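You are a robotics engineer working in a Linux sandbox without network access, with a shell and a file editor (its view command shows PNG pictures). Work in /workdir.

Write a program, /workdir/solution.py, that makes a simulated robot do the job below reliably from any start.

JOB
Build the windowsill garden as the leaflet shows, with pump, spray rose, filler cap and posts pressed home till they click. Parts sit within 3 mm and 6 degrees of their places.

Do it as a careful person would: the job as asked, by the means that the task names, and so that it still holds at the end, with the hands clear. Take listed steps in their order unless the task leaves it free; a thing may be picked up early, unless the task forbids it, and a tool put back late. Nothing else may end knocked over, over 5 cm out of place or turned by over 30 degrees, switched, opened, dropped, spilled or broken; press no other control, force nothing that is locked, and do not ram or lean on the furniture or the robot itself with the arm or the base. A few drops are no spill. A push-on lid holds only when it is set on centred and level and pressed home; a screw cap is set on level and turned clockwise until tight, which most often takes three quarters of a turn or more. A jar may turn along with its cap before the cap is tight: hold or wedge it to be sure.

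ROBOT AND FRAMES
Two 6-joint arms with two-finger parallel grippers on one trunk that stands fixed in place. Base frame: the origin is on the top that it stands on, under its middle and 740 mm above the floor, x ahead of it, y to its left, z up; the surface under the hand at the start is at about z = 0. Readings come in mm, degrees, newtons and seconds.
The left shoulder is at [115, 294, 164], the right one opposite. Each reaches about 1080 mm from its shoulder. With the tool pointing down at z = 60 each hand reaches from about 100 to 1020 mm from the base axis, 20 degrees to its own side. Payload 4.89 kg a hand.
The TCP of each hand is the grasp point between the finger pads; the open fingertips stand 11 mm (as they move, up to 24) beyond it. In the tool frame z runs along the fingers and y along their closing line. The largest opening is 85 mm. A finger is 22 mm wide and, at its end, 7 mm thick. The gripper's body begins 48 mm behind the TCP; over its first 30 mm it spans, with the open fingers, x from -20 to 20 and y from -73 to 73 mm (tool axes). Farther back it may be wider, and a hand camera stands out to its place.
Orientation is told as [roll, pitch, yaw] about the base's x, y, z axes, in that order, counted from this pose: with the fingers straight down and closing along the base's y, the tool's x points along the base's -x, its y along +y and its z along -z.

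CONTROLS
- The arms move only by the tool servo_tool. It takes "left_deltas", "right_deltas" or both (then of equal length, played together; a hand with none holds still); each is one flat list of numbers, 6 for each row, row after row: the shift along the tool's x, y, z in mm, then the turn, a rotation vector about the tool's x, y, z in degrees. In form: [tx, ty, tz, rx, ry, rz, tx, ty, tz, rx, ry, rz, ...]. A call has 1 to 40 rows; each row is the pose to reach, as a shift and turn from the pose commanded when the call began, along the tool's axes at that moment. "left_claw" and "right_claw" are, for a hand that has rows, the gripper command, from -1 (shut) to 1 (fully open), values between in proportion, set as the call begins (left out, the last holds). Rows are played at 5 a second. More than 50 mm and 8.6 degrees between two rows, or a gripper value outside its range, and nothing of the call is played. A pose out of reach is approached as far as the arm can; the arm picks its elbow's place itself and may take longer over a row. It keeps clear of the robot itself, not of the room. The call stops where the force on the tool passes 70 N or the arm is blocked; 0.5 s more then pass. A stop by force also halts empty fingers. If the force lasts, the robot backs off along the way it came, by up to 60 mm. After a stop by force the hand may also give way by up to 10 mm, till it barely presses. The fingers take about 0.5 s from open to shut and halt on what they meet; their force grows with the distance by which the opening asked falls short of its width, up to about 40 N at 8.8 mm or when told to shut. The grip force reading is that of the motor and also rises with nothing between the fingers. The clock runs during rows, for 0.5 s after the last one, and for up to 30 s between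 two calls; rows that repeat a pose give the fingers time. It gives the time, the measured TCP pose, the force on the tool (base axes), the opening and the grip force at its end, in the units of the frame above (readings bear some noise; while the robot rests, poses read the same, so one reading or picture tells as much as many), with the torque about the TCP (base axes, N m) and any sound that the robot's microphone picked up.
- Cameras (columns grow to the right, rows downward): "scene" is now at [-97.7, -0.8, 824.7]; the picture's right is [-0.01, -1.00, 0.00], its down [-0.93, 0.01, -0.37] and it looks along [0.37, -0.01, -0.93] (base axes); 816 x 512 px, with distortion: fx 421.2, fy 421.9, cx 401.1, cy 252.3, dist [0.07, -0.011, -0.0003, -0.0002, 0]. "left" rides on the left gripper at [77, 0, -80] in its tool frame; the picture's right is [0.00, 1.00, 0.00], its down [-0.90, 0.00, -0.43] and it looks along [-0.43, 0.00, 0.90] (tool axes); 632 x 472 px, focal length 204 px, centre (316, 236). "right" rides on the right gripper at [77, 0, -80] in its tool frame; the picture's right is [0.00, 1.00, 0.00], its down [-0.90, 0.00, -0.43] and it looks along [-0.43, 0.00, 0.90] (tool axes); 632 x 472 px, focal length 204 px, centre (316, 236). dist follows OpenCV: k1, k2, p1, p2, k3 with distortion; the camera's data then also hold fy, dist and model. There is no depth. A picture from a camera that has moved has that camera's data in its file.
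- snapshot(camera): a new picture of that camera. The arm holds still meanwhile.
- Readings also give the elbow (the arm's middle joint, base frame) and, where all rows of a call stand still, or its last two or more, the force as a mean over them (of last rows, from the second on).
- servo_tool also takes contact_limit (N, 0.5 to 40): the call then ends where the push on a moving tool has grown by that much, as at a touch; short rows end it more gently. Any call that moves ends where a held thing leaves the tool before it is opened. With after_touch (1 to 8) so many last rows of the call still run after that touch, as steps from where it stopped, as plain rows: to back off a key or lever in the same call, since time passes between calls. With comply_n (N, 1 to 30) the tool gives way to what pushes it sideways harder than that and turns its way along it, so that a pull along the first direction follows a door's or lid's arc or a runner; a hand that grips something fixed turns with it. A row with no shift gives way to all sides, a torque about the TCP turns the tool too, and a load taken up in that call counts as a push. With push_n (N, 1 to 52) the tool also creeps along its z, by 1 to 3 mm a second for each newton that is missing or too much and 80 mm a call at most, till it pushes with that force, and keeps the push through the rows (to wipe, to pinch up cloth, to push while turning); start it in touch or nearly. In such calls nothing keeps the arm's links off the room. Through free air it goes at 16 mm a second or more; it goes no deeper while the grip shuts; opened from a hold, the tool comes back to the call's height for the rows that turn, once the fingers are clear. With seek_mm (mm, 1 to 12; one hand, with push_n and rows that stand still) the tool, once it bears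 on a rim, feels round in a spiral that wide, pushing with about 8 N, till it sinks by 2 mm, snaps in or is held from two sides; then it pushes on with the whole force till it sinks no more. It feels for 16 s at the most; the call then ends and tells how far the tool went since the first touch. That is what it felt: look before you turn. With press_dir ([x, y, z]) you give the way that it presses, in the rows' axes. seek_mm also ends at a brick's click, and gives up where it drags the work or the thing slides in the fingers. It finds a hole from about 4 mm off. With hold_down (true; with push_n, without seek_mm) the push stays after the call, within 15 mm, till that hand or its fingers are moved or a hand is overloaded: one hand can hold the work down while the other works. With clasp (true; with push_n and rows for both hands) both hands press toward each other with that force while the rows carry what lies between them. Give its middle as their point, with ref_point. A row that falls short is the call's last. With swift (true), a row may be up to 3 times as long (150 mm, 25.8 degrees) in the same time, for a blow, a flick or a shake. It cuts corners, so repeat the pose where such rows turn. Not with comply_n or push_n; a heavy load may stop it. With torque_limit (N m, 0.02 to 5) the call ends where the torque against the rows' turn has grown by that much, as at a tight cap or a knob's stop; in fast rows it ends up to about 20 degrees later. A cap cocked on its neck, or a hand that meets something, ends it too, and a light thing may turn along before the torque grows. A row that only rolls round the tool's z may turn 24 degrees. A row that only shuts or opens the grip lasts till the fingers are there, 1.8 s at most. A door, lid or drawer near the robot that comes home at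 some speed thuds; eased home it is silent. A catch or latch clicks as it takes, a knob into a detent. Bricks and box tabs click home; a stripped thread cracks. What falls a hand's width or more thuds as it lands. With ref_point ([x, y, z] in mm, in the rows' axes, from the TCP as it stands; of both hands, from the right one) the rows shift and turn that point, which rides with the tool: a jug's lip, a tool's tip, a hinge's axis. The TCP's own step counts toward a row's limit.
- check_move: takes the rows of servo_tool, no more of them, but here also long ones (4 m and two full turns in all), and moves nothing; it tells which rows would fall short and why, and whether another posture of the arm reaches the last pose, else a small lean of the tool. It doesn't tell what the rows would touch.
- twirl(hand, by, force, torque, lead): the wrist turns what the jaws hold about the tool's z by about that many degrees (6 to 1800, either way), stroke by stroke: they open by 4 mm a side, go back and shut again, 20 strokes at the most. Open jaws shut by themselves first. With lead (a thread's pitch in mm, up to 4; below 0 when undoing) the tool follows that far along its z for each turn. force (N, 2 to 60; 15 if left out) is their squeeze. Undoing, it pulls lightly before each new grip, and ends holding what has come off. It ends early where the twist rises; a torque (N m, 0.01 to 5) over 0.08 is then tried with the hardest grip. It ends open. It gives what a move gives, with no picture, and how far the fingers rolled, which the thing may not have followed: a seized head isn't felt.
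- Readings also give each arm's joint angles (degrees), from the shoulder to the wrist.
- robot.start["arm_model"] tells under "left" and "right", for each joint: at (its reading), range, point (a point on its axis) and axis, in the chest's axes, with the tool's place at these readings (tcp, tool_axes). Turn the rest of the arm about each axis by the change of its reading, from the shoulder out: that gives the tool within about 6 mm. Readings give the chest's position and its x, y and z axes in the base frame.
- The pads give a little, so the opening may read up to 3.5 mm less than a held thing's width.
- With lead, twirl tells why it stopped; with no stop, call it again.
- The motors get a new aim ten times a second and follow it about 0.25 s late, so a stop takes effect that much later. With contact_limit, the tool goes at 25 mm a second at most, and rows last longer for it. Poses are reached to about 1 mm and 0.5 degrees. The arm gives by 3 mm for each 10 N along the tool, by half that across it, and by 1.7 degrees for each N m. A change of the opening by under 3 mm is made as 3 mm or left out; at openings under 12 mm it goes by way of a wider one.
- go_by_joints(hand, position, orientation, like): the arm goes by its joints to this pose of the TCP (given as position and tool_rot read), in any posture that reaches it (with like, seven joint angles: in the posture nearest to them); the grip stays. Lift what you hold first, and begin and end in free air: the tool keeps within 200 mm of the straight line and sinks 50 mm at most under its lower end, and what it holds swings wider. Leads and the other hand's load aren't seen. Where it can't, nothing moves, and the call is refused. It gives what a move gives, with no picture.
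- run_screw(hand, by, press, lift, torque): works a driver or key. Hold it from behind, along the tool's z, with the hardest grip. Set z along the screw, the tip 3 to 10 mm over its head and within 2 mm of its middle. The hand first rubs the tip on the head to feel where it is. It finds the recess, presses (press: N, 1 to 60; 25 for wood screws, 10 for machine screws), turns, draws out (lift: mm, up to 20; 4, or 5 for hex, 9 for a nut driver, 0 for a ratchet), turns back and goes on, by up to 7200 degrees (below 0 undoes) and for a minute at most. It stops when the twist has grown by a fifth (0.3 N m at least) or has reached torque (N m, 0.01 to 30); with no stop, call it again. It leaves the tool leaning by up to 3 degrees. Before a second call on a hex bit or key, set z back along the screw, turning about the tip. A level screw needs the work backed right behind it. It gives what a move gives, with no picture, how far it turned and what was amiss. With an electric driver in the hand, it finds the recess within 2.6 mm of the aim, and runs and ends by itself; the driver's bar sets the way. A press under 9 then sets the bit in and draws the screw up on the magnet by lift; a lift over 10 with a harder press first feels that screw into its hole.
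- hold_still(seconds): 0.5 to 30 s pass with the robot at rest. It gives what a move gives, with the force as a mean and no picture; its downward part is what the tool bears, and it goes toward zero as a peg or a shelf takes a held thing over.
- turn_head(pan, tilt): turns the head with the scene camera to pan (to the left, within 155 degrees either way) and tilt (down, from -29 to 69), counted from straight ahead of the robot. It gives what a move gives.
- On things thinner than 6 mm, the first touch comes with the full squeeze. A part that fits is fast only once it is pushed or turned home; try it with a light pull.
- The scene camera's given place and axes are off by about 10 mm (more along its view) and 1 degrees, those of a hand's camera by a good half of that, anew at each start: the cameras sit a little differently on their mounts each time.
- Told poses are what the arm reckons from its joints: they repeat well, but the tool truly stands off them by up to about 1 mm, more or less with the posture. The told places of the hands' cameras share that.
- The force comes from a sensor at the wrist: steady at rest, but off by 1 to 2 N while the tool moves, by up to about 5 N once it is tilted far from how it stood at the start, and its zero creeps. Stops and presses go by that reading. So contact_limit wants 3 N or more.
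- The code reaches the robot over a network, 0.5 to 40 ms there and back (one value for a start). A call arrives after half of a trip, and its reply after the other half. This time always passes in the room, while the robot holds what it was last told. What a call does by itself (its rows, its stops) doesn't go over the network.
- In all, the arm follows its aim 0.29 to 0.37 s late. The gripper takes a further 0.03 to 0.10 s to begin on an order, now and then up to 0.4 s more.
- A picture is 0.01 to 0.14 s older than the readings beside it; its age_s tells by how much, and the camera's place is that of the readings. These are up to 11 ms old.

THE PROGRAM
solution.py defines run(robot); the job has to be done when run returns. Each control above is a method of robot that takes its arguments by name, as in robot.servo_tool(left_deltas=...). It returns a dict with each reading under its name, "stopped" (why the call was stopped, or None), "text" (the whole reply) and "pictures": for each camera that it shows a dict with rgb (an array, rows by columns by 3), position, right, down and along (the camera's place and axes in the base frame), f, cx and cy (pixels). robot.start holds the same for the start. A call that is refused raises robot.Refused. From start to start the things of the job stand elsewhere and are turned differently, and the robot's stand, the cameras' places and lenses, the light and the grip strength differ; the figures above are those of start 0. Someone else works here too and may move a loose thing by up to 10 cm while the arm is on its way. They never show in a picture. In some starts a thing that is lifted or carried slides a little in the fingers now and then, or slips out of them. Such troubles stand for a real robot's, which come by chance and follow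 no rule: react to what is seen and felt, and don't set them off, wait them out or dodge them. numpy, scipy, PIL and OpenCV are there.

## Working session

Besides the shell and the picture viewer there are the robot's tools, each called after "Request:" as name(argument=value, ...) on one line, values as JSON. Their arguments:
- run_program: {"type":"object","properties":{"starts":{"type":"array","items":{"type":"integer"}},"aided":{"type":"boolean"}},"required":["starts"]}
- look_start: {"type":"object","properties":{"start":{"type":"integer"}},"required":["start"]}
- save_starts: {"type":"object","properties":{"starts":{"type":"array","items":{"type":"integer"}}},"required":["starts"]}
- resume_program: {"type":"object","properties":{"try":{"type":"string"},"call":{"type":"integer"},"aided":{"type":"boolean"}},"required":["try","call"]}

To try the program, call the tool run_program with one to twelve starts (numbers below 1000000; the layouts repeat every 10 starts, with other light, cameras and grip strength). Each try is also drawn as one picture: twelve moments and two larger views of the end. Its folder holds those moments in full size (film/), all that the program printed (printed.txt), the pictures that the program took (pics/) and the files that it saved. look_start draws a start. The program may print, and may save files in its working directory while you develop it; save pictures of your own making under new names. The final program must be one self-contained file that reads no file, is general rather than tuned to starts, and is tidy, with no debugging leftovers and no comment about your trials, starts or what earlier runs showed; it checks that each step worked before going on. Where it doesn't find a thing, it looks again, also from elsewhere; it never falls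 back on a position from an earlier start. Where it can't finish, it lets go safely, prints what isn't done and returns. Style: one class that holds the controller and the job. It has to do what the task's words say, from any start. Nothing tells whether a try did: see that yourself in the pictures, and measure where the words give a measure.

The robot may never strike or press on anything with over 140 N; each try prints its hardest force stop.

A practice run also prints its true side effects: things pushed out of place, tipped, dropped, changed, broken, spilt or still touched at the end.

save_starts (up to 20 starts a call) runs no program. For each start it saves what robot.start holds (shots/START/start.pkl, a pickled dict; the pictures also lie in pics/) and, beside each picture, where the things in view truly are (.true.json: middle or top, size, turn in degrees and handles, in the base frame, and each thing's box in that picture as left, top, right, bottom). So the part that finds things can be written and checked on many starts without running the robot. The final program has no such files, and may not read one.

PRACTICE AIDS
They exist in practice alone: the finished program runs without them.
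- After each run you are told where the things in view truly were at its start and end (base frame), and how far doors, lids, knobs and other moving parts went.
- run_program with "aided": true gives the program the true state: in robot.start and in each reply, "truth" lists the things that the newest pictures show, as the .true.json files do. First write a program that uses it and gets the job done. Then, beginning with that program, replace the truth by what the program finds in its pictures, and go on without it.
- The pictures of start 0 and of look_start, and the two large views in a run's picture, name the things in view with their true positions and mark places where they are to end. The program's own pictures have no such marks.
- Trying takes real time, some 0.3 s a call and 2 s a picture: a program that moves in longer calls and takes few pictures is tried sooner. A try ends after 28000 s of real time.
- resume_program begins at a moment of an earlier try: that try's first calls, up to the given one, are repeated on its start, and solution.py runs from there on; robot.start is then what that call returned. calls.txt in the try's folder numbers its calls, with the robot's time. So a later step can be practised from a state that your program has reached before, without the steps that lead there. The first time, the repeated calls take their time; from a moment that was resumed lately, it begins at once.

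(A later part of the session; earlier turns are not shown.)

```bash
cd /workdir; cat src/00_head* src/05_math* src/07_shapes* src/08_parts* src/10_class*
```

```text
"""Builds the windowsill garden with two arms, guided by the hand cameras and the wrist forces.

Lengths are in mm, angles in degrees, forces in N. A pose is a 4 x 4 matrix.
"""
from itertools import permutations, product
from types import SimpleNamespace

import cv2
import numpy as np
from scipy.optimize import least_squares
from scipy.spatial.transform import Rotation

HANDS = ('left', 'right')
UP = np.array([0.0, 0.0, 1.0])

# The right arm; the left one is its mirror image.
SHOULDER = np.array([60.0, -420.0, 163.9])
UPPER_ARM, FOREARM, WRIST_SIDE, WRIST_LINK, HAND_LENGTH = 425.0, 392.0, 134.0, 100.0, 242.1
JOINT_LOW = np.array([-166.0, -91.0, 9.0, -62.0, 14.0, -171.0])
JOINT_HIGH = np.array([166.0, 108.0, 158.0, 269.0, 166.0, 171.0])
JOINT_WEIGHT = np.array([1.0, 1.0, 0.7, 0.4, 0.4, 0.25])
PARKED = np.array([-25.0, -25.0, 80.0, 55.0, 90.0, -25.0])
PARKINGS = [PARKED + [turned, 0, 0, 0, 0, 0] for turned in (0, -50, 50)]
DOWNWARD = np.diag([-1.0, 1.0, -1.0, 1.0])
FULL_OPENING = 85.0
CAMERA, PALM = np.array([77.0, 0.0, -80.0]), np.array([0.0, 0.0, -65.0])  # in the tool frame
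SIGHT = np.array([-0.309, 0.0, 0.951])  # a line of sight that passes well clear of the fingers
TRAVEL_MARGIN = 12.0
OUT_OF_REACH = 'out of reach'
TABLE = np.array([625.0, 476.0])  # half its length and depth
PART_HEIGHT = 66.0  # travel stays above loose parts, wherever they are
SURE, PRESENT = 0.6, 0.42  # the scores from which a new sighting is believed, and a thing counts as still there

CLOSE = 370.0  # the range within which a picture tells the small parts apart
HOVER = 95.0  # how far above a grasp the hand comes to look
PLAY, RELEASE = 14.0, 8.0  # how much wider than a part the fingers open to take it and to let it go
RELAY = 5.0  # the cost of setting a part down for a new grip
SPOT_TURNS = 12
DRAG = 40.0  # how far the fingertips draw a part out of a corner
BEYOND = 5.0  # how far past its expected end the hand feels for a contact
GIVE = np.array([0.15, 0.15, 0.3])  # of the arm along the tool's axes, in mm per N
# Where a part is tried, along the tool's x and y; the camera is least sure of x.
PROBES = sorted(((x + 0.55 * (row % 2), 0.9 * row) for x in np.arange(-3, 4) * 1.1 for row in range(-2, 3)),
                key=lambda probe: np.hypot(probe[0], 1.5 * probe[1]))[:16]


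def shift(x=0.0, y=0.0, z=0.0):
    pose = np.eye(4)
    pose[:3, 3] = x, y, z
    return pose


def turn(axis, degrees):
    """The turn about 'x', 'y' or 'z'; an array of angles gives a stack of poses."""
    angle = np.radians(degrees)
    i, j = {'x': (1, 2), 'y': (2, 0), 'z': (0, 1)}[axis]
    pose = np.broadcast_to(np.eye(4), np.shape(angle) + (4, 4)).copy()
    pose[..., i, i] = pose[..., j, j] = np.cos(angle)
    pose[..., j, i] = np.sin(angle)
    pose[..., i, j] = -np.sin(angle)
    return pose


def twist(six):
    """The pose given by a shift and a rotation vector."""
    pose = shift(*six[:3])
    pose[:3, :3] = Rotation.from_rotvec(six[3:], degrees=True).as_matrix()
    return pose


def untwist(pose):
    return np.r_[pose[:3, 3], Rotation.from_matrix(pose[:3, :3]).as_rotvec(degrees=True)]


def flat_poses(x, y, yaw, z=0.0):
    """Upright poses; arrays give a stack of them."""
    x, y, yaw, z = np.broadcast_arrays(x, y, yaw, z)
    poses = turn('z', yaw)
    poses[..., 0, 3], poses[..., 1, 3], poses[..., 2, 3] = x, y, z
    return poses


def inverse(pose):
    return np.linalg.inv(pose)


def carry(pose, points):
    """Points moved by a pose, or by each of a stack of poses."""
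    return np.asarray(points, float) @ np.swapaxes(pose[..., :3, :3], -1, -2) + pose[..., None, :3, 3]


def heading(pose):
    return np.degrees(np.arctan2(pose[1, 0], pose[0, 0]))


def tilt_of(pose):
    return np.degrees(np.arccos(np.clip(pose[2, 2], -1, 1)))


def wrap(degrees):
    return (degrees + 180.0) % 360.0 - 180.0


def norm(vectors):
    return np.linalg.norm(vectors, axis=-1)


def balls(start, end, radius, count):
    """A row of balls (x, y, z, radius)."""
    return np.c_[np.linspace(start, end, count), np.full(count, radius)]


def block(x, y, half_x, half_y, bottom, top, radius=0.0):
    """An upright box, grown sideways by radius: x, y, yaw, half sizes, radius, bottom, top."""
    return [x, y, 0.0, half_x, half_y, radius, bottom, top]


def drum(radius, bottom, top, x=0.0, y=0.0):
    return block(x, y, 0.0, 0.0, bottom, top, radius)


def distance_to_blocks(points, blocks):
    """The distance of each point to each block; below zero inside."""
    x, y, yaw, half_x, half_y, radius, bottom, top = np.asarray(blocks, np.float32).T
    px, py, pz = (np.asarray(points[..., k, None], np.float32) for k in range(3))
    cos, sin = np.cos(np.radians(yaw)), np.sin(np.radians(yaw))
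    u = np.abs((px - x) * cos + (py - y) * sin) - half_x
    v = np.abs((py - y) * cos - (px - x) * sin) - half_y
    side = np.sqrt(np.maximum(u, 0) ** 2 + np.maximum(v, 0) ** 2) + np.minimum(np.maximum(u, v), 0) - radius
    height = np.maximum(bottom - pz, pz - top)
    return np.sqrt(np.maximum(side, 0) ** 2 + np.maximum(height, 0) ** 2) + np.minimum(np.maximum(side, height), 0)


def joined(parts):
    """Several sets of balls, each given by centres and radii, as one."""
    return np.concatenate([part[0] for part in parts], 1), np.concatenate([part[1] for part in parts])


def gap_between(centres_a, radii_a, centres_b, radii_b):
    """The least gap between two sets of balls, for each entry of a stack."""
    squared = ((centres_a ** 2).sum(-1)[..., None] + (centres_b ** 2).sum(-1)[..., None, :]
               - 2 * centres_a @ np.swapaxes(centres_b, -1, -2))
    return (np.sqrt(np.maximum(squared, 0)) - radii_a[:, None] - radii_b).min(axis=(-1, -2))


def fingertip(opening):
    """How far the fingertips stand beyond the TCP."""
    return np.sqrt(57.5 ** 2 - (opening / 2 - 5.5) ** 2) - 33.0



def circle(radius, z, x=0.0, y=0.0, start=0.0, end=360.0):
    """Points along an arc, each with its direction."""
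    count = int(np.clip(radius * (end - start) / 150, (end - start) / 20, 48))
    angle = np.radians(start + (np.arange(count) + 0.5) / count * (end - start))
    cos, sin = np.cos(angle), np.sin(angle)
    return np.c_[x + radius * cos, y + radius * sin, z + 0 * cos, -sin, cos, 0 * cos]


def line(start, end):
    """Points along a straight edge, each with its direction."""
    start, span = np.array(start, float), np.subtract(end, start)
    count = int(np.clip(norm(span) / 3, 3, 30))
    along = (np.arange(count)[:, None] + 0.5) / count
    return np.c_[start + along * span, np.tile(span / norm(span), (count, 1))]


def rectangle(half_x, half_y, z, corner=1.0, x=0.0, y=0.0):
    """The straight parts of a level rectangle."""
    a, b = half_x - corner, half_y - corner
    edges = [line([x - a, y + side * half_y, z], [x + a, y + side * half_y, z]) for side in (-1, 1)]
    edges += [line([x + side * half_x, y - b, z], [x + side * half_x, y + b, z]) for side in (-1, 1)]
    return np.concatenate(edges)


def cuboid(half_x, half_y, bottom, top, corner=1.0):
    uprights = [line([a * half_x, b * half_y, bottom + corner], [a * half_x, b * half_y, top - corner])
                for a in (-1, 1) for b in (-1, 1)]
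    return np.concatenate([rectangle(half_x, half_y, z, corner) for z in (bottom, top)] + uprights)


def rolled(angles, half_x, y, z):
    return np.concatenate([turn('x', angles) @ shift(half_x, side * y, -z) for side in (-1, 1)])


def colour_of(form, pose):
    """Bare metal has a colour only as it lies and mirrors the light from above."""
    return None if form.colour == 'metal' and abs(pose[2, 2]) > 0.9 else form.colour


def shape(edges, blocks=(), cones=(), **more):
    """A thing as it stands upright on the origin.

    edges are its sharp edges, blocks fill it, cones are its round sides (radius and z, below and above).
    pieces span the convex parts that have its colour, marks are the edges by which it is searched for, ends those
    that place a long thing lengthwise, and rests are the turns that lay it down in the ways it can rest.
    rolls are poses of a long thing in which one of its edges runs from the origin along x.
    A hollow thing hides none of its edges.
    """
    blocks = list(blocks)
    for low_radius, bottom, high_radius, top in cones:
        slices = int(abs(high_radius - low_radius) / 1.5) + 1
        radii, levels = np.linspace(low_radius, high_radius, slices + 1), np.linspace(bottom, top, slices + 1)
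        blocks += [drum(min(radii[k:k + 2]), levels[k], levels[k + 1]) for k in range(slices)]
    edges = np.concatenate(edges)
    form = SimpleNamespace(edges=edges, blocks=np.array(blocks, float), cones=cones, hollow=False, colour=None,
                           pieces=[edges], marks=edges, ends=(), rolls=(), rests=[], count=1, round=bool(cones))
    vars(form).update(more)
    form.pieces = [piece[:, :3] for piece in form.pieces]
    form.paint = np.concatenate(form.pieces)
    form.middle = form.paint.mean(0)
    hull = np.r_[edges[:, :3], form.paint]
    form.stances = [np.eye(4)] + [shift(*-carry(rest, [form.middle])[0, :2], -carry(rest, hull)[:, 2].min()) @ rest
                                  for rest in form.rests]
    sides = [line(turn('z', angle)[:3, :3] @ [cone[0], 0, cone[1]], turn('z', angle)[:3, :3] @ [cone[2], 0, cone[3]])[:, :3]
             for cone in cones for angle in (0, 120, 240)]
    hull, form.skin = np.concatenate([hull] + sides), hull[:1]
    while len(form.skin) < 48:
        form.skin = np.r_[form.skin, hull[None, norm(hull[:, None] - form.skin).min(1).argmax()]]
    return form


def tank_shape():
    """The label is on the side toward -y; four ribs on the floor guide the pump."""
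    edges = [rectangle(140, 70, 68, 14), rectangle(137.4, 67.4, 68, 12)]
    blocks = [block(0, 0, 140, 70, 0, 5)]
    for side in (-1, 1):
        edges += [circle(12.5, 50, side * 153, 0, -40 - side * 90, 220 - side * 90), circle(7, 50, side * 153),
                  rectangle(2, 12, 9, 0.5, x=side * 24.7), rectangle(8, 2, 9, 0.5, y=side * 18.5)]
        blocks += [block(0, side * 68.5, 136, 1.5, 0, 68), block(side * 138.5, 0, 1.5, 66, 0, 68),
                   drum(12.5, 15, 50, side * 153)]
    marks = np.r_[rectangle(138.7, 68.7, 68, 14)[1::4], circle(8, 50, 153)[::5], circle(8, 50, -153)[::5]]
    label = np.array([(x, -70.5, z) for x in range(-100, 101, 25) for z in (25, 47)])
    return shape(edges, blocks, marks=marks, colour='green', pieces=[label])


def deck_shape():
    """The dipstick's hole is toward -y, the filler neck toward y."""
    holes = [circle(21, 12, x, y) for x, y in POD_PLACES]
    edges = [rectangle(140, 70, 12), circle(6.5, 12, 0, -44), circle(9.5, 22, 0, 44), rectangle(26.5, 6, 32)]
    blocks = [block(0, 0, 140, 70, 0, 12), block(0, 0, 26.5, 6, 12, 32), drum(11, 12, 22, 0, 44)]
    return shape(edges + holes, blocks, marks=np.r_[edges[0][2::5], np.concatenate(holes)[::4]], colour='green',
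                 pieces=[np.r_[edges[0], rectangle(140, 70, 6)]], rolls=rolled(np.arange(-42, 43, 6), 140, 70, 12))


def bar_shape():
    stripe, holes = rectangle(140, 6.8, 16), np.r_[circle(4.2, 16, -153), circle(4.2, 16, 153)]
    top = np.r_[rectangle(166, 19, 16), stripe]
    return shape([cuboid(166, 19, 0, 16), stripe, holes], [block(0, 0, 166, 19, 0, 16)], colour='green', pieces=[stripe],
                 marks=top[::2], ends=np.r_[top[top[:, 3] == 0], holes], rolls=rolled(np.arange(-40, 41, 20), 140, 6.8, 16))


def post_shape():
    """The flat foot goes into the tank, the pin into the bar."""
    rims = np.r_[circle(6.3, 0), circle(6.9, 148), circle(2.5, 163)]
    sides = [line([x, y, 0], [x, y, 148])[::3] for x, y in circle(6.9, 0)[::4, :2]]
    return shape([rims], cones=[(6.9, 0, 6.9, 148), (3.7, 148, 3.7, 161)], marks=np.concatenate(sides), ends=rims,
                 pieces=[rims[:36]], rolls=rolled(np.arange(0, 180, 60), 0, 6, 0) @ turn('y', 90),
                 rests=[turn('y', 90)], colour='metal', count=2)


def leaflet_shape():
    """The sheet's foot lies along x; it leans back toward y."""
    corners = np.array([[-211, 0, 0], [211, 0, 0], [211, 150.7, 266], [-211, 150.7, 266]], float)
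    edges = np.concatenate([line(corners[k - 1], corners[k]) for k in range(4)])
    blocks = [block(0, (z * 0.566 + 193) / 2, 211, (193 - z * 0.566) / 2, z, z + 19) for z in np.arange(14) * 19]
    return shape([edges], blocks, marks=edges[1::3], hollow=True)


def table_shape():
    """The table with what adjoins it: a bench with plants at one end, and a leaning board behind it."""
    blocks = [block(-925, 0, 300, 1500, 0, 165), block(-1000, 0, 250, 1500, 165, 330),
              block(-250, 640, 20, 25, 0, 240), block(250, 640, 20, 25, 0, 240), block(0, 1100, 600, 400, 0, 200)]
    blocks += [block(0, 690 - (z - 140) * 0.3, 292, 18, z, z + 42) for z in range(160, 400, 42)]
    return shape([rectangle(*TABLE, 0, 20)], blocks, hollow=True)


def turned_shape(cones, lines=(), lean=0.0, painted=0, **more):
    """A round thing. lean is how its axis slopes when it lies; its colour begins with the cone painted."""
    rims = [[circle(cone[0], cone[1]), circle(cone[2], cone[3])] for cone in cones]
    edges = [rims[0][0]] * (len(cones) > 1) + rims[-1] + [circle(*rim) for rim in lines]
    return shape(edges, cones=cones, pieces=[np.concatenate(pair) for pair in rims[painted:]],
                 rests=[turn('y', 90 - lean), turn('y', 180)], **more)


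POST_FOOT = 26.0
POD_PLACES = [(x, y) for x in (-98, 98) for y in (-33, 33)]
SHAPES = {
    'table': table_shape(), 'tank': tank_shape(), 'deck': deck_shape(), 'leaflet': leaflet_shape(), 'bar': bar_shape(),
    'holder': shape([cuboid(75, 25, 0, 32)] + [circle(6.1, 32, x) for x in (-50, 0, 50)], [block(0, 0, 75, 25, 0, 32)],
                    marks=cuboid(75, 25, 0, 32)[::4]),
    'post': post_shape(),
    'pump': shape([cuboid(21.4, 15.4, 0.5, 27.5, 2), circle(4.3, 39.6)], [block(0, 0, 21.4, 15.4, 0.5, 27.5)],
                  [(4.4, 28, 4.4, 39.6)], colour='black', pieces=[cuboid(21.4, 15.4, 0.5, 27.5, 0)],
                  rests=[turn('x', 90), turn('y', 90), turn('y', 145)], round=False),
    'rose': turned_shape([(9.3, 0, 9.3, 16.5), (14, 16.5, 14, 22.7)], lean=16, colour='blue',
                         blocks=[drum(11, 22, 25)]),
    'cap': turned_shape([(15.4, 0, 15.4, 17.5)], colour='yellow'),
    'dipstick': turned_shape([(5.9, 0, 5.9, 56), (10.5, 56, 10.5, 68)], lean=4.7, painted=1, colour='red'),
    'basket': turned_shape([(15, 0, 18.5, 33.7), (24.25, 33.7, 24.25, 45.5)], [(19.9, 45.5)], 15, colour='black', count=4),
    'pod': turned_shape([(13.3, 0, 16.7, 52.4)], lean=3.7, colour='brown', count=4, blocks=[drum(10, 52, 64)]),
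    'dome': turned_shape([(27.6, 0, 27.6, 43)], count=4)}
# For parts that look much the same when they are turned over or round: that turn, and the marks that tell it.
TELLING = {'deck': (turn('z', 180), shape([circle(6.5, 12, 0, -44), circle(9.5, 22, 0, 44)], SHAPES['deck'].blocks)),
           'cap': (shift(z=17.5) @ DOWNWARD, shape([circle(11.4, 0)], SHAPES['cap'].blocks)),
           'dome': (shift(z=43) @ DOWNWARD, shape([circle(27.6, 2)], SHAPES['dome'].blocks, colour='green')),
           'pump': (shift(z=28) @ DOWNWARD, shape([circle(4.3, 39.6)], SHAPES['pump'].blocks, SHAPES['pump'].cones)),
           'post': (shift(z=156) @ DOWNWARD, shape([SHAPES['post'].ends], SHAPES['post'].blocks, SHAPES['post'].cones[1:]))}
POST_TOPS = shape([circle(radius, z, x) for x in (-153, 153) for radius, z in ((6.6, 0), (3.9, 12))],
                  [drum(radius, bottom, top, x) for x in (-153, 153) for radius, bottom, top in ((6.9, -99, 0), (3.4, 0, 14))])
SMALL_PARTS = ('rose', 'dipstick', 'cap', 'pod', 'basket', 'pump', 'dome')
RIVALS = {'pump': 'basket', 'basket': 'pump', 'cap': 'pod'}  # parts of much the same colour

# How each part is taken, the best way first: its width there, the middle of the grip (x, z), how far the fingertips reach
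# past that, and the part's axis along which the fingers close (None for a round part).
GRIPS = {'pump': [(32, 0, 17, 7, 1), (44, 0, 17, 7, 0), (39.6, 0, 20, 7, 2)],
         'rose': [(28, 0, 19.5, 9, None), (25, 0, 12.5, 9, 2), (18.6, 0, 5, 3, None)],
         'deck': [(12, 0, 24, 9, 1)],
         'cap': [(31, 0, 11, 6, None), (17.5, 0, 9, 9, 2)],
         'dipstick': [(21, 0, 62, 3.5, None), (69, 0, 34.5, 5, 2)],
         'basket': [(48.5, 0, 40, 3.5, None), (46, 0, 23, 17, 2)],
         'pod': [(33, 0, 50, 4, None), (30, 0, 22, 4, None)],
         'dome': [(55, 0, 32, 10, None), (43, 0, 21.5, 0, 2)],
         'post': [(13.8, 0, 128, 14, None), (13.8, 0, 80, 4, None), (13.8, 0, 25, 4, None)],
         'bar': [(38, x, 9, 6, 1) for x in (0, -35, 35)]}
SEAT_TILT = {'dome': 16, 'post': 65, 'dipstick': 65, 'deck': 35}
SQUEEZE = {'pod': 3.0, 'dome': 3.5, 'basket': 4.0}  # how far under its width a frail part is gripped
# How far each part goes into its seat, and how much of that may be left when it first bears.
ENTRY = {'pump': (6, 2.3), 'rose': (12, 8), 'deck': (7, 2.3), 'cap': (9, 5), 'dipstick': (55, 50), 'basket': (34, 25),
         'pod': (43, 35), 'dome': (12, 4), 'post': (POST_FOOT, 20), 'bar': (16, 3)}
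LONG_PARTS = ('deck', 'bar')  # they hide their seats, and swing in the fingers when one end bears
CLICKING = ('pump', 'rose', 'cap', 'post')
LOOSE_FITS = ('basket', 'pod', 'dome')  # their seats don't centre them
SYMMETRY = {'pump': 180, 'bar': 180, 'deck': 360}

# Ranges of red over green and of blue over both, as logarithms of ratios to the table's.
COLOURS = {'blue': [(-3, 0.1), (0.3, 3)], 'green': [(-3, -0.2), (-1, 0.0)], 'red': [(0.6, 3), (-3, 0)],
           'yellow': [(-0.2, 0.75), (-3, -0.3)], 'brown': [(-0.1, 0.85), (-1.3, -0.33)],
           'black': [(-0.25, 0.6), (-0.3, 0.4)], 'metal': [(0.1, 3), (-0.1, 3)]}
MAST = np.array([drum(45, 0, 70), block(-27, -10, 97, 35, 60, 100)]
                + [drum(22, z, z + 40, -14 - (z - 80) * 0.2) for z in range(100, 900, 40)])

# The leaflet's steps: the part, what it is seated on, and its place in the tank's frame.
DECK_TOP = 73.0
STEPS = ([('pump', 'tank', (0, 0, 6)), ('rose', 'pump', (0, 0, 34)), ('deck', 'tank', (0, 0, DECK_TOP - 12)),
          ('cap', 'deck', (0, 44, DECK_TOP + 1)), ('dipstick', 'deck', (0, -44, DECK_TOP - 55))]
         + [(kind, host, (x, y, DECK_TOP + z)) for kind, host, z in
            (('basket', 'deck', -34), ('pod', 'basket', -31), ('dome', 'basket', 0)) for x, y in POD_PLACES]
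         + [('post', 'tank', (x, 0, 50 - POST_FOOT)) for x in (-153, 153)] + [('bar', 'tank', (0, 0, 172))])

class GardenBuilder:
    def __init__(self, robot):
        self.robot = robot
        self.state = robot.start
        self.aim = {hand: self.tool(hand) for hand in HANDS}
        self.unloaded = {hand: self.force(hand) for hand in HANDS}
        self.random = np.random.default_rng(0)
        self.mount = {hand: np.eye(4) for hand in HANDS}
        self.table_tone = {}
        self.things = []
        self.ghosts = []
        self.carried = None
        self.heard = ''
        self.views = []
        self.sought = []
        self.table = self.tank = None
```

```bash
cd /workdir; cat src/20_arm* src/30_motion*
```

```text
    # ------------------------------------------------------------------ arm model

    @staticmethod
    def mirror(hand):
        return np.diag([1.0, 1.0 if hand == 'right' else -1.0, 1.0, 1.0])

    def links(self, hand, joints):
        """The poses of shoulder, upper arm, forearm, wrist and tool for a stack of joint angles."""
        q = np.atleast_2d(joints).T
        shoulder = shift(*SHOULDER) @ turn('z', q[0])
        upper = shoulder @ turn('y', q[1])
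        fore = upper @ shift(z=UPPER_ARM) @ turn('y', q[2])
        wrist = fore @ shift(0, WRIST_SIDE, FOREARM) @ turn('y', -q[3])
        tool = wrist @ shift(WRIST_LINK) @ turn('x', 90 - q[4]) @ turn('z', -q[5]) @ DOWNWARD @ shift(z=HAND_LENGTH)
        side = self.mirror(hand)
        return [side @ shoulder, side @ upper, side @ fore, side @ wrist, side @ tool @ side]

    def postures(self, hand, poses):
        """The joint angles that put the tool at each pose; NaN where it is out of reach."""
        side = self.mirror(hand)
        poses = side @ np.reshape(poses, (-1, 4, 4)) @ side
        centre = poses[:, :3, 3] - HAND_LENGTH * poses[:, :3, 2] - SHOULDER
        with np.errstate(invalid='ignore'):
            radial = np.sqrt(centre[:, 0] ** 2 + centre[:, 1] ** 2 - WRIST_SIDE ** 2)
            pan = np.degrees(np.arctan2(centre[:, 1], centre[:, 0]) - np.arctan2(WRIST_SIDE, radial))
            rest = turn('z', -pan) @ poses @ DOWNWARD
            pitch = np.arctan2(rest[:, 0, 2], rest[:, 2, 2])
            out, up = radial - WRIST_LINK * np.cos(pitch), centre[:, 2] + WRIST_LINK * np.sin(pitch)
            elbow = np.arccos((out ** 2 + up ** 2 - UPPER_ARM ** 2 - FOREARM ** 2) / (2 * UPPER_ARM * FOREARM))
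            lift = np.arctan2(out, up) - np.arctan2(FOREARM * np.sin(elbow), UPPER_ARM + FOREARM * np.cos(elbow))
            joints = np.degrees(np.stack([np.radians(wrap(pan)), lift, elbow, lift + elbow - pitch,
                                          np.arccos(np.clip(-rest[:, 1, 2], -1, 1)),
                                          -np.arctan2(rest[:, 1, 0], rest[:, 1, 1])], 1))
            joints[~((joints >= JOINT_LOW) & (joints <= JOINT_HIGH)).all(1) | (radial < 40)] = np.nan
        return joints

    @staticmethod
    def hand_balls(opening):
        """Balls that cover the fingers, the gripper's body and the camera, in the tool frame."""
        tip, inner = fingertip(opening), opening / 2
        finger = np.r_[balls([-7.5, inner + 3.5, tip - 3.5], [7.5, inner + 3.5, tip - 3.5], 3.8, 3),
                       balls([-4.5, inner + 6.5, tip - 13], [-4.5, inner + 6.5, tip - 35], 7, 3),
                       balls([4.5, inner + 6.5, tip - 13], [4.5, inner + 6.5, tip - 35], 7, 3),
                       [[0, inner + 16, tip - 54, 16], [0, 52, -72, 21], [0, 18, -72, 24]]]
        body = np.r_[balls([0, 0, -115], [0, 0, -185], 42, 3), [[-42, 0, -105, 28], [81, 0, -100, 22], [52, 0, -114, 14]]]
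        return np.r_[finger, finger * [1, -1, 1, 1], body]

    def arm_balls(self, hand, joints, opening=FULL_OPENING):
        """Centres and radii of the balls that cover shoulder, upper arm, forearm, wrist and hand."""
        covers = [np.r_[balls([0, 0, -90], [0, 0, 0], 66, 3), balls([0, 50, 0], [0, 160, 0], 62, 3)],
                  np.r_[balls([0, 138, 60], [0, 138, 365], 52, 7), balls([0, 25, 425], [0, 165, 425], 60, 3)],
                  np.r_[[[0, 7, 55, 54]], balls([0, 7, 105], [0, 7, 345], 43, 6)],
                  np.r_[balls([0, -140, 0], [0, -45, 0], 43, 3), balls([-20, 0, 0], [105, 0, 0], 44, 4)],
                  np.r_[self.hand_balls(opening), balls([0, 0, -220], [0, 0, -260], 43, 2)]]
        return [(carry(link, cover[:, :3]), cover[:, 3]) for link, cover in zip(self.links(hand, joints), covers)]

    def arm_gaps(self, hand, joints, blocks, opening=FULL_OPENING, floor=0.0, beside=PARKED):
        """For each set of joint angles, the gaps to the robot itself, from links and fingers to the blocks, and to the floor.

        beside is the posture of the other arm.
        """
        shoulder, upper, fore, wrist, tool = self.arm_balls(hand, joints, opening)
        centres, radii = joined([upper, fore, wrist, tool])
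        # The links get more room than the fingers.
        radii = radii + np.where(radii > 30, 10.0, 0.0)
        own = [gap_between(*outer, *inner) - (18 if outer is tool else 6) for outer, inner in
               ((tool, fore), (tool, upper), (tool, shoulder), (wrist, upper), (wrist, shoulder), (fore, shoulder))]
        own += [gap_between(centres, radii, *joined(self.arm_balls(self.other(hand), beside))) - 25,
                (distance_to_blocks(shoulder[0][:, -1], blocks) - shoulder[1][-1]).min(-1)]
        around = distance_to_blocks(centres, blocks).min(-1) - radii
        return np.array([np.min(own, 0), around[:, radii > 30].min(1), around[:, radii <= 30].min(1),
                         (centres[..., 2] - radii).min(-1) - floor])

    def clearance(self, *arguments, **options):
        return self.arm_gaps(*arguments, **options).min(0)

    def load_gaps(self, hand, joints, blocks, load, beside):
        """The gaps from the points of a held thing to the arms, to the blocks, and to the height of the loose parts.

        The gap to the blocks is also given for the case that the thing sinks and swings in the fingers.
        """
        tools = self.links(hand, joints)[-1]
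        points = carry(tools, load)
        sunk = points - (8 + 0.15 * norm(points[..., :2] - tools[:, None, :2, 3]))[..., None] * UP
        arms = [gap_between(points, np.zeros(len(load)), *joined(parts))
                for parts in (self.arm_balls(hand, joints)[:3], self.arm_balls(self.other(hand), beside))]
        around = [distance_to_blocks(some, blocks).min(axis=(1, 2)) - 4 for some in (points, sunk)]
        return np.array([np.min(arms, 0) - 15, *around, points[..., 2].min(1) - PART_HEIGHT])

    # ------------------------------------------------------------------ planning

    @staticmethod
    def between(start, end, step=2.0):
        count = int(np.abs((end - start) * JOINT_WEIGHT).max() / step) + 2
        return np.linspace(start, end, count)

    def at_height(self, hand, joints, low, high=np.inf):
        """The posture with the tool brought between two heights, drawn in toward the shoulder if need be."""
        pose = self.links(hand, joints)[-1][0]
        inward = carry(self.mirror(hand), [SHOULDER])[0, :2] - pose[:2, 3]
        rise = np.clip(pose[2, 3], low, high) - pose[2, 3]
        found = self.postures(hand, [shift(*inward * drawn / norm(inward), rise) @ pose for drawn in (0, 40, 90, 160)])
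        return np.r_[found[np.isfinite(found).all(1)], [joints]][0]

    def plan(self, hand, goal, load):
        """Corner points of a clear way through joint space, or None. A load stays low and over the table if it can."""
        start, beside, blocks = self.joints(hand), self.joints(self.other(hand)), self.obstacles()

        def gaps(joints):
            found = self.arm_gaps(hand, joints, blocks, self.opening(hand), PART_HEIGHT, beside)
            return found if load is None else np.r_[found, self.load_gaps(hand, joints, blocks, load, beside)]

        def free(a, b):
            way = self.between(a, b, 1.0)
            # A gap that is narrow at an end has to widen from there on; one to the robot itself may do so slowly.
            needed, widening = TRAVEL_MARGIN, np.resize([0.2, 1, 1, 1], ends.shape[1])
            for end, gap in zip((start, goal), ends):
                needed = np.minimum(needed, gap - 0.5 + np.outer(np.abs((way - end) * JOINT_WEIGHT).max(1), widening))
            slopes = np.radians(np.cumsum(way[:, 1:4] * [1, 1, -1], 1))
            if (np.sin(slopes) @ [UPPER_ARM, FOREARM, WRIST_LINK]).min() < 35:
                return False
            if np.isfinite(ceiling):
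                track = carry(inverse(self.table.pose), self.links(hand, way)[-1][:, :3, 3])
                if (np.abs(track) > [*TABLE + 10, ceiling]).any():
                    return False
            return all((gaps(way[k::4]).T >= needed[k::4]).all() for k in range(min(4, len(way))))

        if self.clearance(hand, goal, blocks, self.opening(hand), beside=beside)[0] < 0:
            return None
        ends, level = gaps([start, goal]).T, self.links(hand, [start, goal])[-1][:, 2, 3].max(initial=170)
        for ceiling in [level + 70] * (load is not None) + [np.inf]:
            for height in (-np.inf, 130, 170, 220, 280, 350, 430, 520):
                way = [start, self.at_height(hand, start, height), self.at_height(hand, goal, height), goal]
                if all(free(a, b) for a, b in zip(way, way[1:])):
                    return self.straighten(way, free)
            way = self.explore(hand, start, goal, free, ceiling)
            if way:
                return self.straighten(way, free)
        return None

    def explore(self, hand, start, goal, free, ceiling):
        """Grows a tree of free moves from each end until the two meet."""
        trees = [[[start]], [[goal]]]
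        for tree, root in zip(trees, (start, goal)):
            # Folded up, the arm can swing past the mast.
            folded = [np.r_[root[0], -33, elbow, elbow - 33, 90, root[5]] for elbow in (135, 110, 85)]
            for aim in [self.at_height(hand, root, height) for height in (130, 220, 350)] + folded:
                tree += [way + [aim] for way in tree if free(way[-1], aim)][:1]
        for attempt in range(1500):
            growing, meeting = trees[::1 - 2 * (attempt % 2)]
            aim = self.random.uniform(JOINT_LOW, JOINT_HIGH)
            if attempt % 4 < 2:
                aim = self.random.normal(growing[self.random.integers(len(growing))][-1], 10 / JOINT_WEIGHT)
            aim[3:5] = self.random.normal([aim[1] + aim[2], 90], 15)
            aim = self.at_height(hand, np.clip(aim, JOINT_LOW, JOINT_HIGH), 120, ceiling - 30)
            for tree in (growing, meeting):
                spans = norm((np.array([way[-1] for way in tree]) - aim) * JOINT_WEIGHT)
                near = tree[spans.argmin()]
                if tree is growing:
                    aim = near[-1] + (aim - near[-1]) * min(1.0, self.random.uniform(5, 35) / spans.min())
                if not free(near[-1], aim):
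                    break
                tree.append(near + [aim])
            else:
                return trees[0][-1] + trees[1][-1][-2::-1]
        return None

    @staticmethod
    def straighten(way, free):
        kept, index = [way[0]], 0
        while index < len(way) - 1:
            index = next(k for k in range(len(way) - 1, index, -1) if k == index + 1 or free(way[index], way[k]))
            kept.append(way[index])
        return kept

    # ------------------------------------------------------------------ readings and motion

    @staticmethod
    def other(hand):
        return 'left' if hand == 'right' else 'right'

    def tool(self, hand):
        pose = shift(*self.state[hand + '_position'])
        pose[:3, :3] = Rotation.from_euler('xyz', self.state[hand + '_tool_rot'], degrees=True).as_matrix()
        return pose @ DOWNWARD

    def joints(self, hand):
        return np.delete(np.array(self.state[hand + '_joint angles'], float), 2)

    def opening(self, hand):
        return float(self.state[hand + '_finger_gap'])

    def force(self, hand):
        return np.array(self.state.get(hand + '_mean force', self.state[hand + '_ft_force']), float)

    def load(self, hand):
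        """The force on a hand beyond what it read when it last rested in free air."""
        return self.force(hand) - self.unloaded[hand]

    def call(self, control, **arguments):
        self.state = getattr(self.robot, control)(**arguments)
        self.heard += self.state.get('heard') or ''

    def rest(self, hand):
        """Lets a hand come to rest in free air."""
        self.call('hold_still', seconds=0.5)
        self.aim[hand], self.unloaded[hand] = self.tool(hand), self.force(hand)

    def play(self, hand, poses, opening=None, **options):
        """Plays tool poses as the rows of servo_tool; tells why it was stopped, or None."""
        if opening is not None:
            options[hand + '_claw'] = float(np.clip(2 * opening / FULL_OPENING - 1, -1, 1))
        while len(poses):
            rows = np.array([untwist(inverse(self.aim[hand]) @ pose) for pose in poses[:40]])
            # Near half a turn the rotation vectors of the rows jump apart, so a new call begins there.
            count = 1 + np.append(norm(np.diff(rows[:, 3:], axis=0)) > 8.3, True).argmax()
            options[hand + '_deltas'] = [round(float(value), 4) for value in rows[:count].ravel()]
            self.call('servo_tool', **options)
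            self.aim[hand], poses, stopped = poses[count - 1], poses[count:], self.state['stopped']
            if stopped:
                self.aim[hand] = self.tool(hand) @ shift(*-GIVE * (self.load(hand) @ self.tool(hand)[:3, :3]))
                if self.carried and 'left the tool' in stopped:
                    raise InterruptedError(stopped)
                return stopped
            if OUT_OF_REACH in self.state['text']:
                self.rest(hand)
                return OUT_OF_REACH
        return None

    def glide(self, hand, goal, step=20.0, **options):
        """Moves the tool along a straight line."""
        start = self.aim[hand]
        move = untwist(inverse(start) @ goal)
        count = int(max(norm(move[:3]) / step, norm(move[3:]) / 5.0)) + 1
        return self.play(hand, [start @ twist(move * k / count) for k in range(1, count + 1)] + [goal], **options)

    def set_opening(self, hand, opening):
        return self.play(hand, [self.aim[hand]] * 3, opening)

    def follow(self, hand, way, pace):
        """Moves along corner points in joint space, easing into each; pace is the longest row in mm."""
        rows = []
        for start, end in zip(way, way[1:]):
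            joints = self.between(start, end, 0.5)
            poses = self.links(hand, joints)[-1]
            steps = np.array([untwist(inverse(a) @ b) for a, b in zip(poses, poses[1:])])
            effort = np.max([norm(steps[:, :3]) / pace, norm(steps[:, 3:]) / 7.0,
                             np.abs(np.diff(joints, axis=0)).max(1) / 9.0], 0)
            done = np.r_[0, np.cumsum(effort)]
            speeds = np.r_[0.35, 0.7, np.ones(max(int(done[-1]) - 1, 0)), 0.7, 0.35]
            shares = np.interp(np.cumsum(speeds) / speeds.sum() * done[-1], done, np.linspace(0, 1, len(done)))
            rows += list(self.links(hand, start + shares[:, None] * (end - start))[-1])
        return self.play(hand, rows + rows[-1:])

    def travel(self, hand, goal, load=None):
        """Takes the tool to a pose on a way that is clear of all that is known."""
        target = self.postures(hand, goal)[0]
        for _ in range(2 if np.isfinite(target).all() else 0):
            way = self.plan(hand, target, load)
            stopped = self.follow(hand, way, 45.0 if load is None else 35.0) if way else OUT_OF_REACH
            if stopped != OUT_OF_REACH:
                return stopped is None
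        return False

    def parked(self, hand, posture=PARKED):
        return np.abs(self.joints(hand) - posture).max() < 3

    def park(self, hand, posture=PARKED):
        return self.parked(hand, posture) or self.travel(hand, self.links(hand, posture)[-1][0])

    def make_way(self, hand, beside=PARKED):
        """Parks the other arm, if need be after this one."""
        return self.park(self.other(hand), beside) or self.park(hand) and self.park(self.other(hand), beside)

    def rise(self, hand):
        """Lifts a hand straight out of surroundings that are not known yet."""
        pose = self.tool(hand)
        inward = carry(self.mirror(hand), [SHOULDER])[0, :2] - pose[:2, 3]
        drawn = inward * max(1 - 560 / norm(inward), 0)
        self.glide(hand, shift(z=max(340 - pose[2, 3], 0)) @ pose, 40)
        self.glide(hand, shift(*drawn, 470 - pose[2, 3]) @ pose, 40)
```

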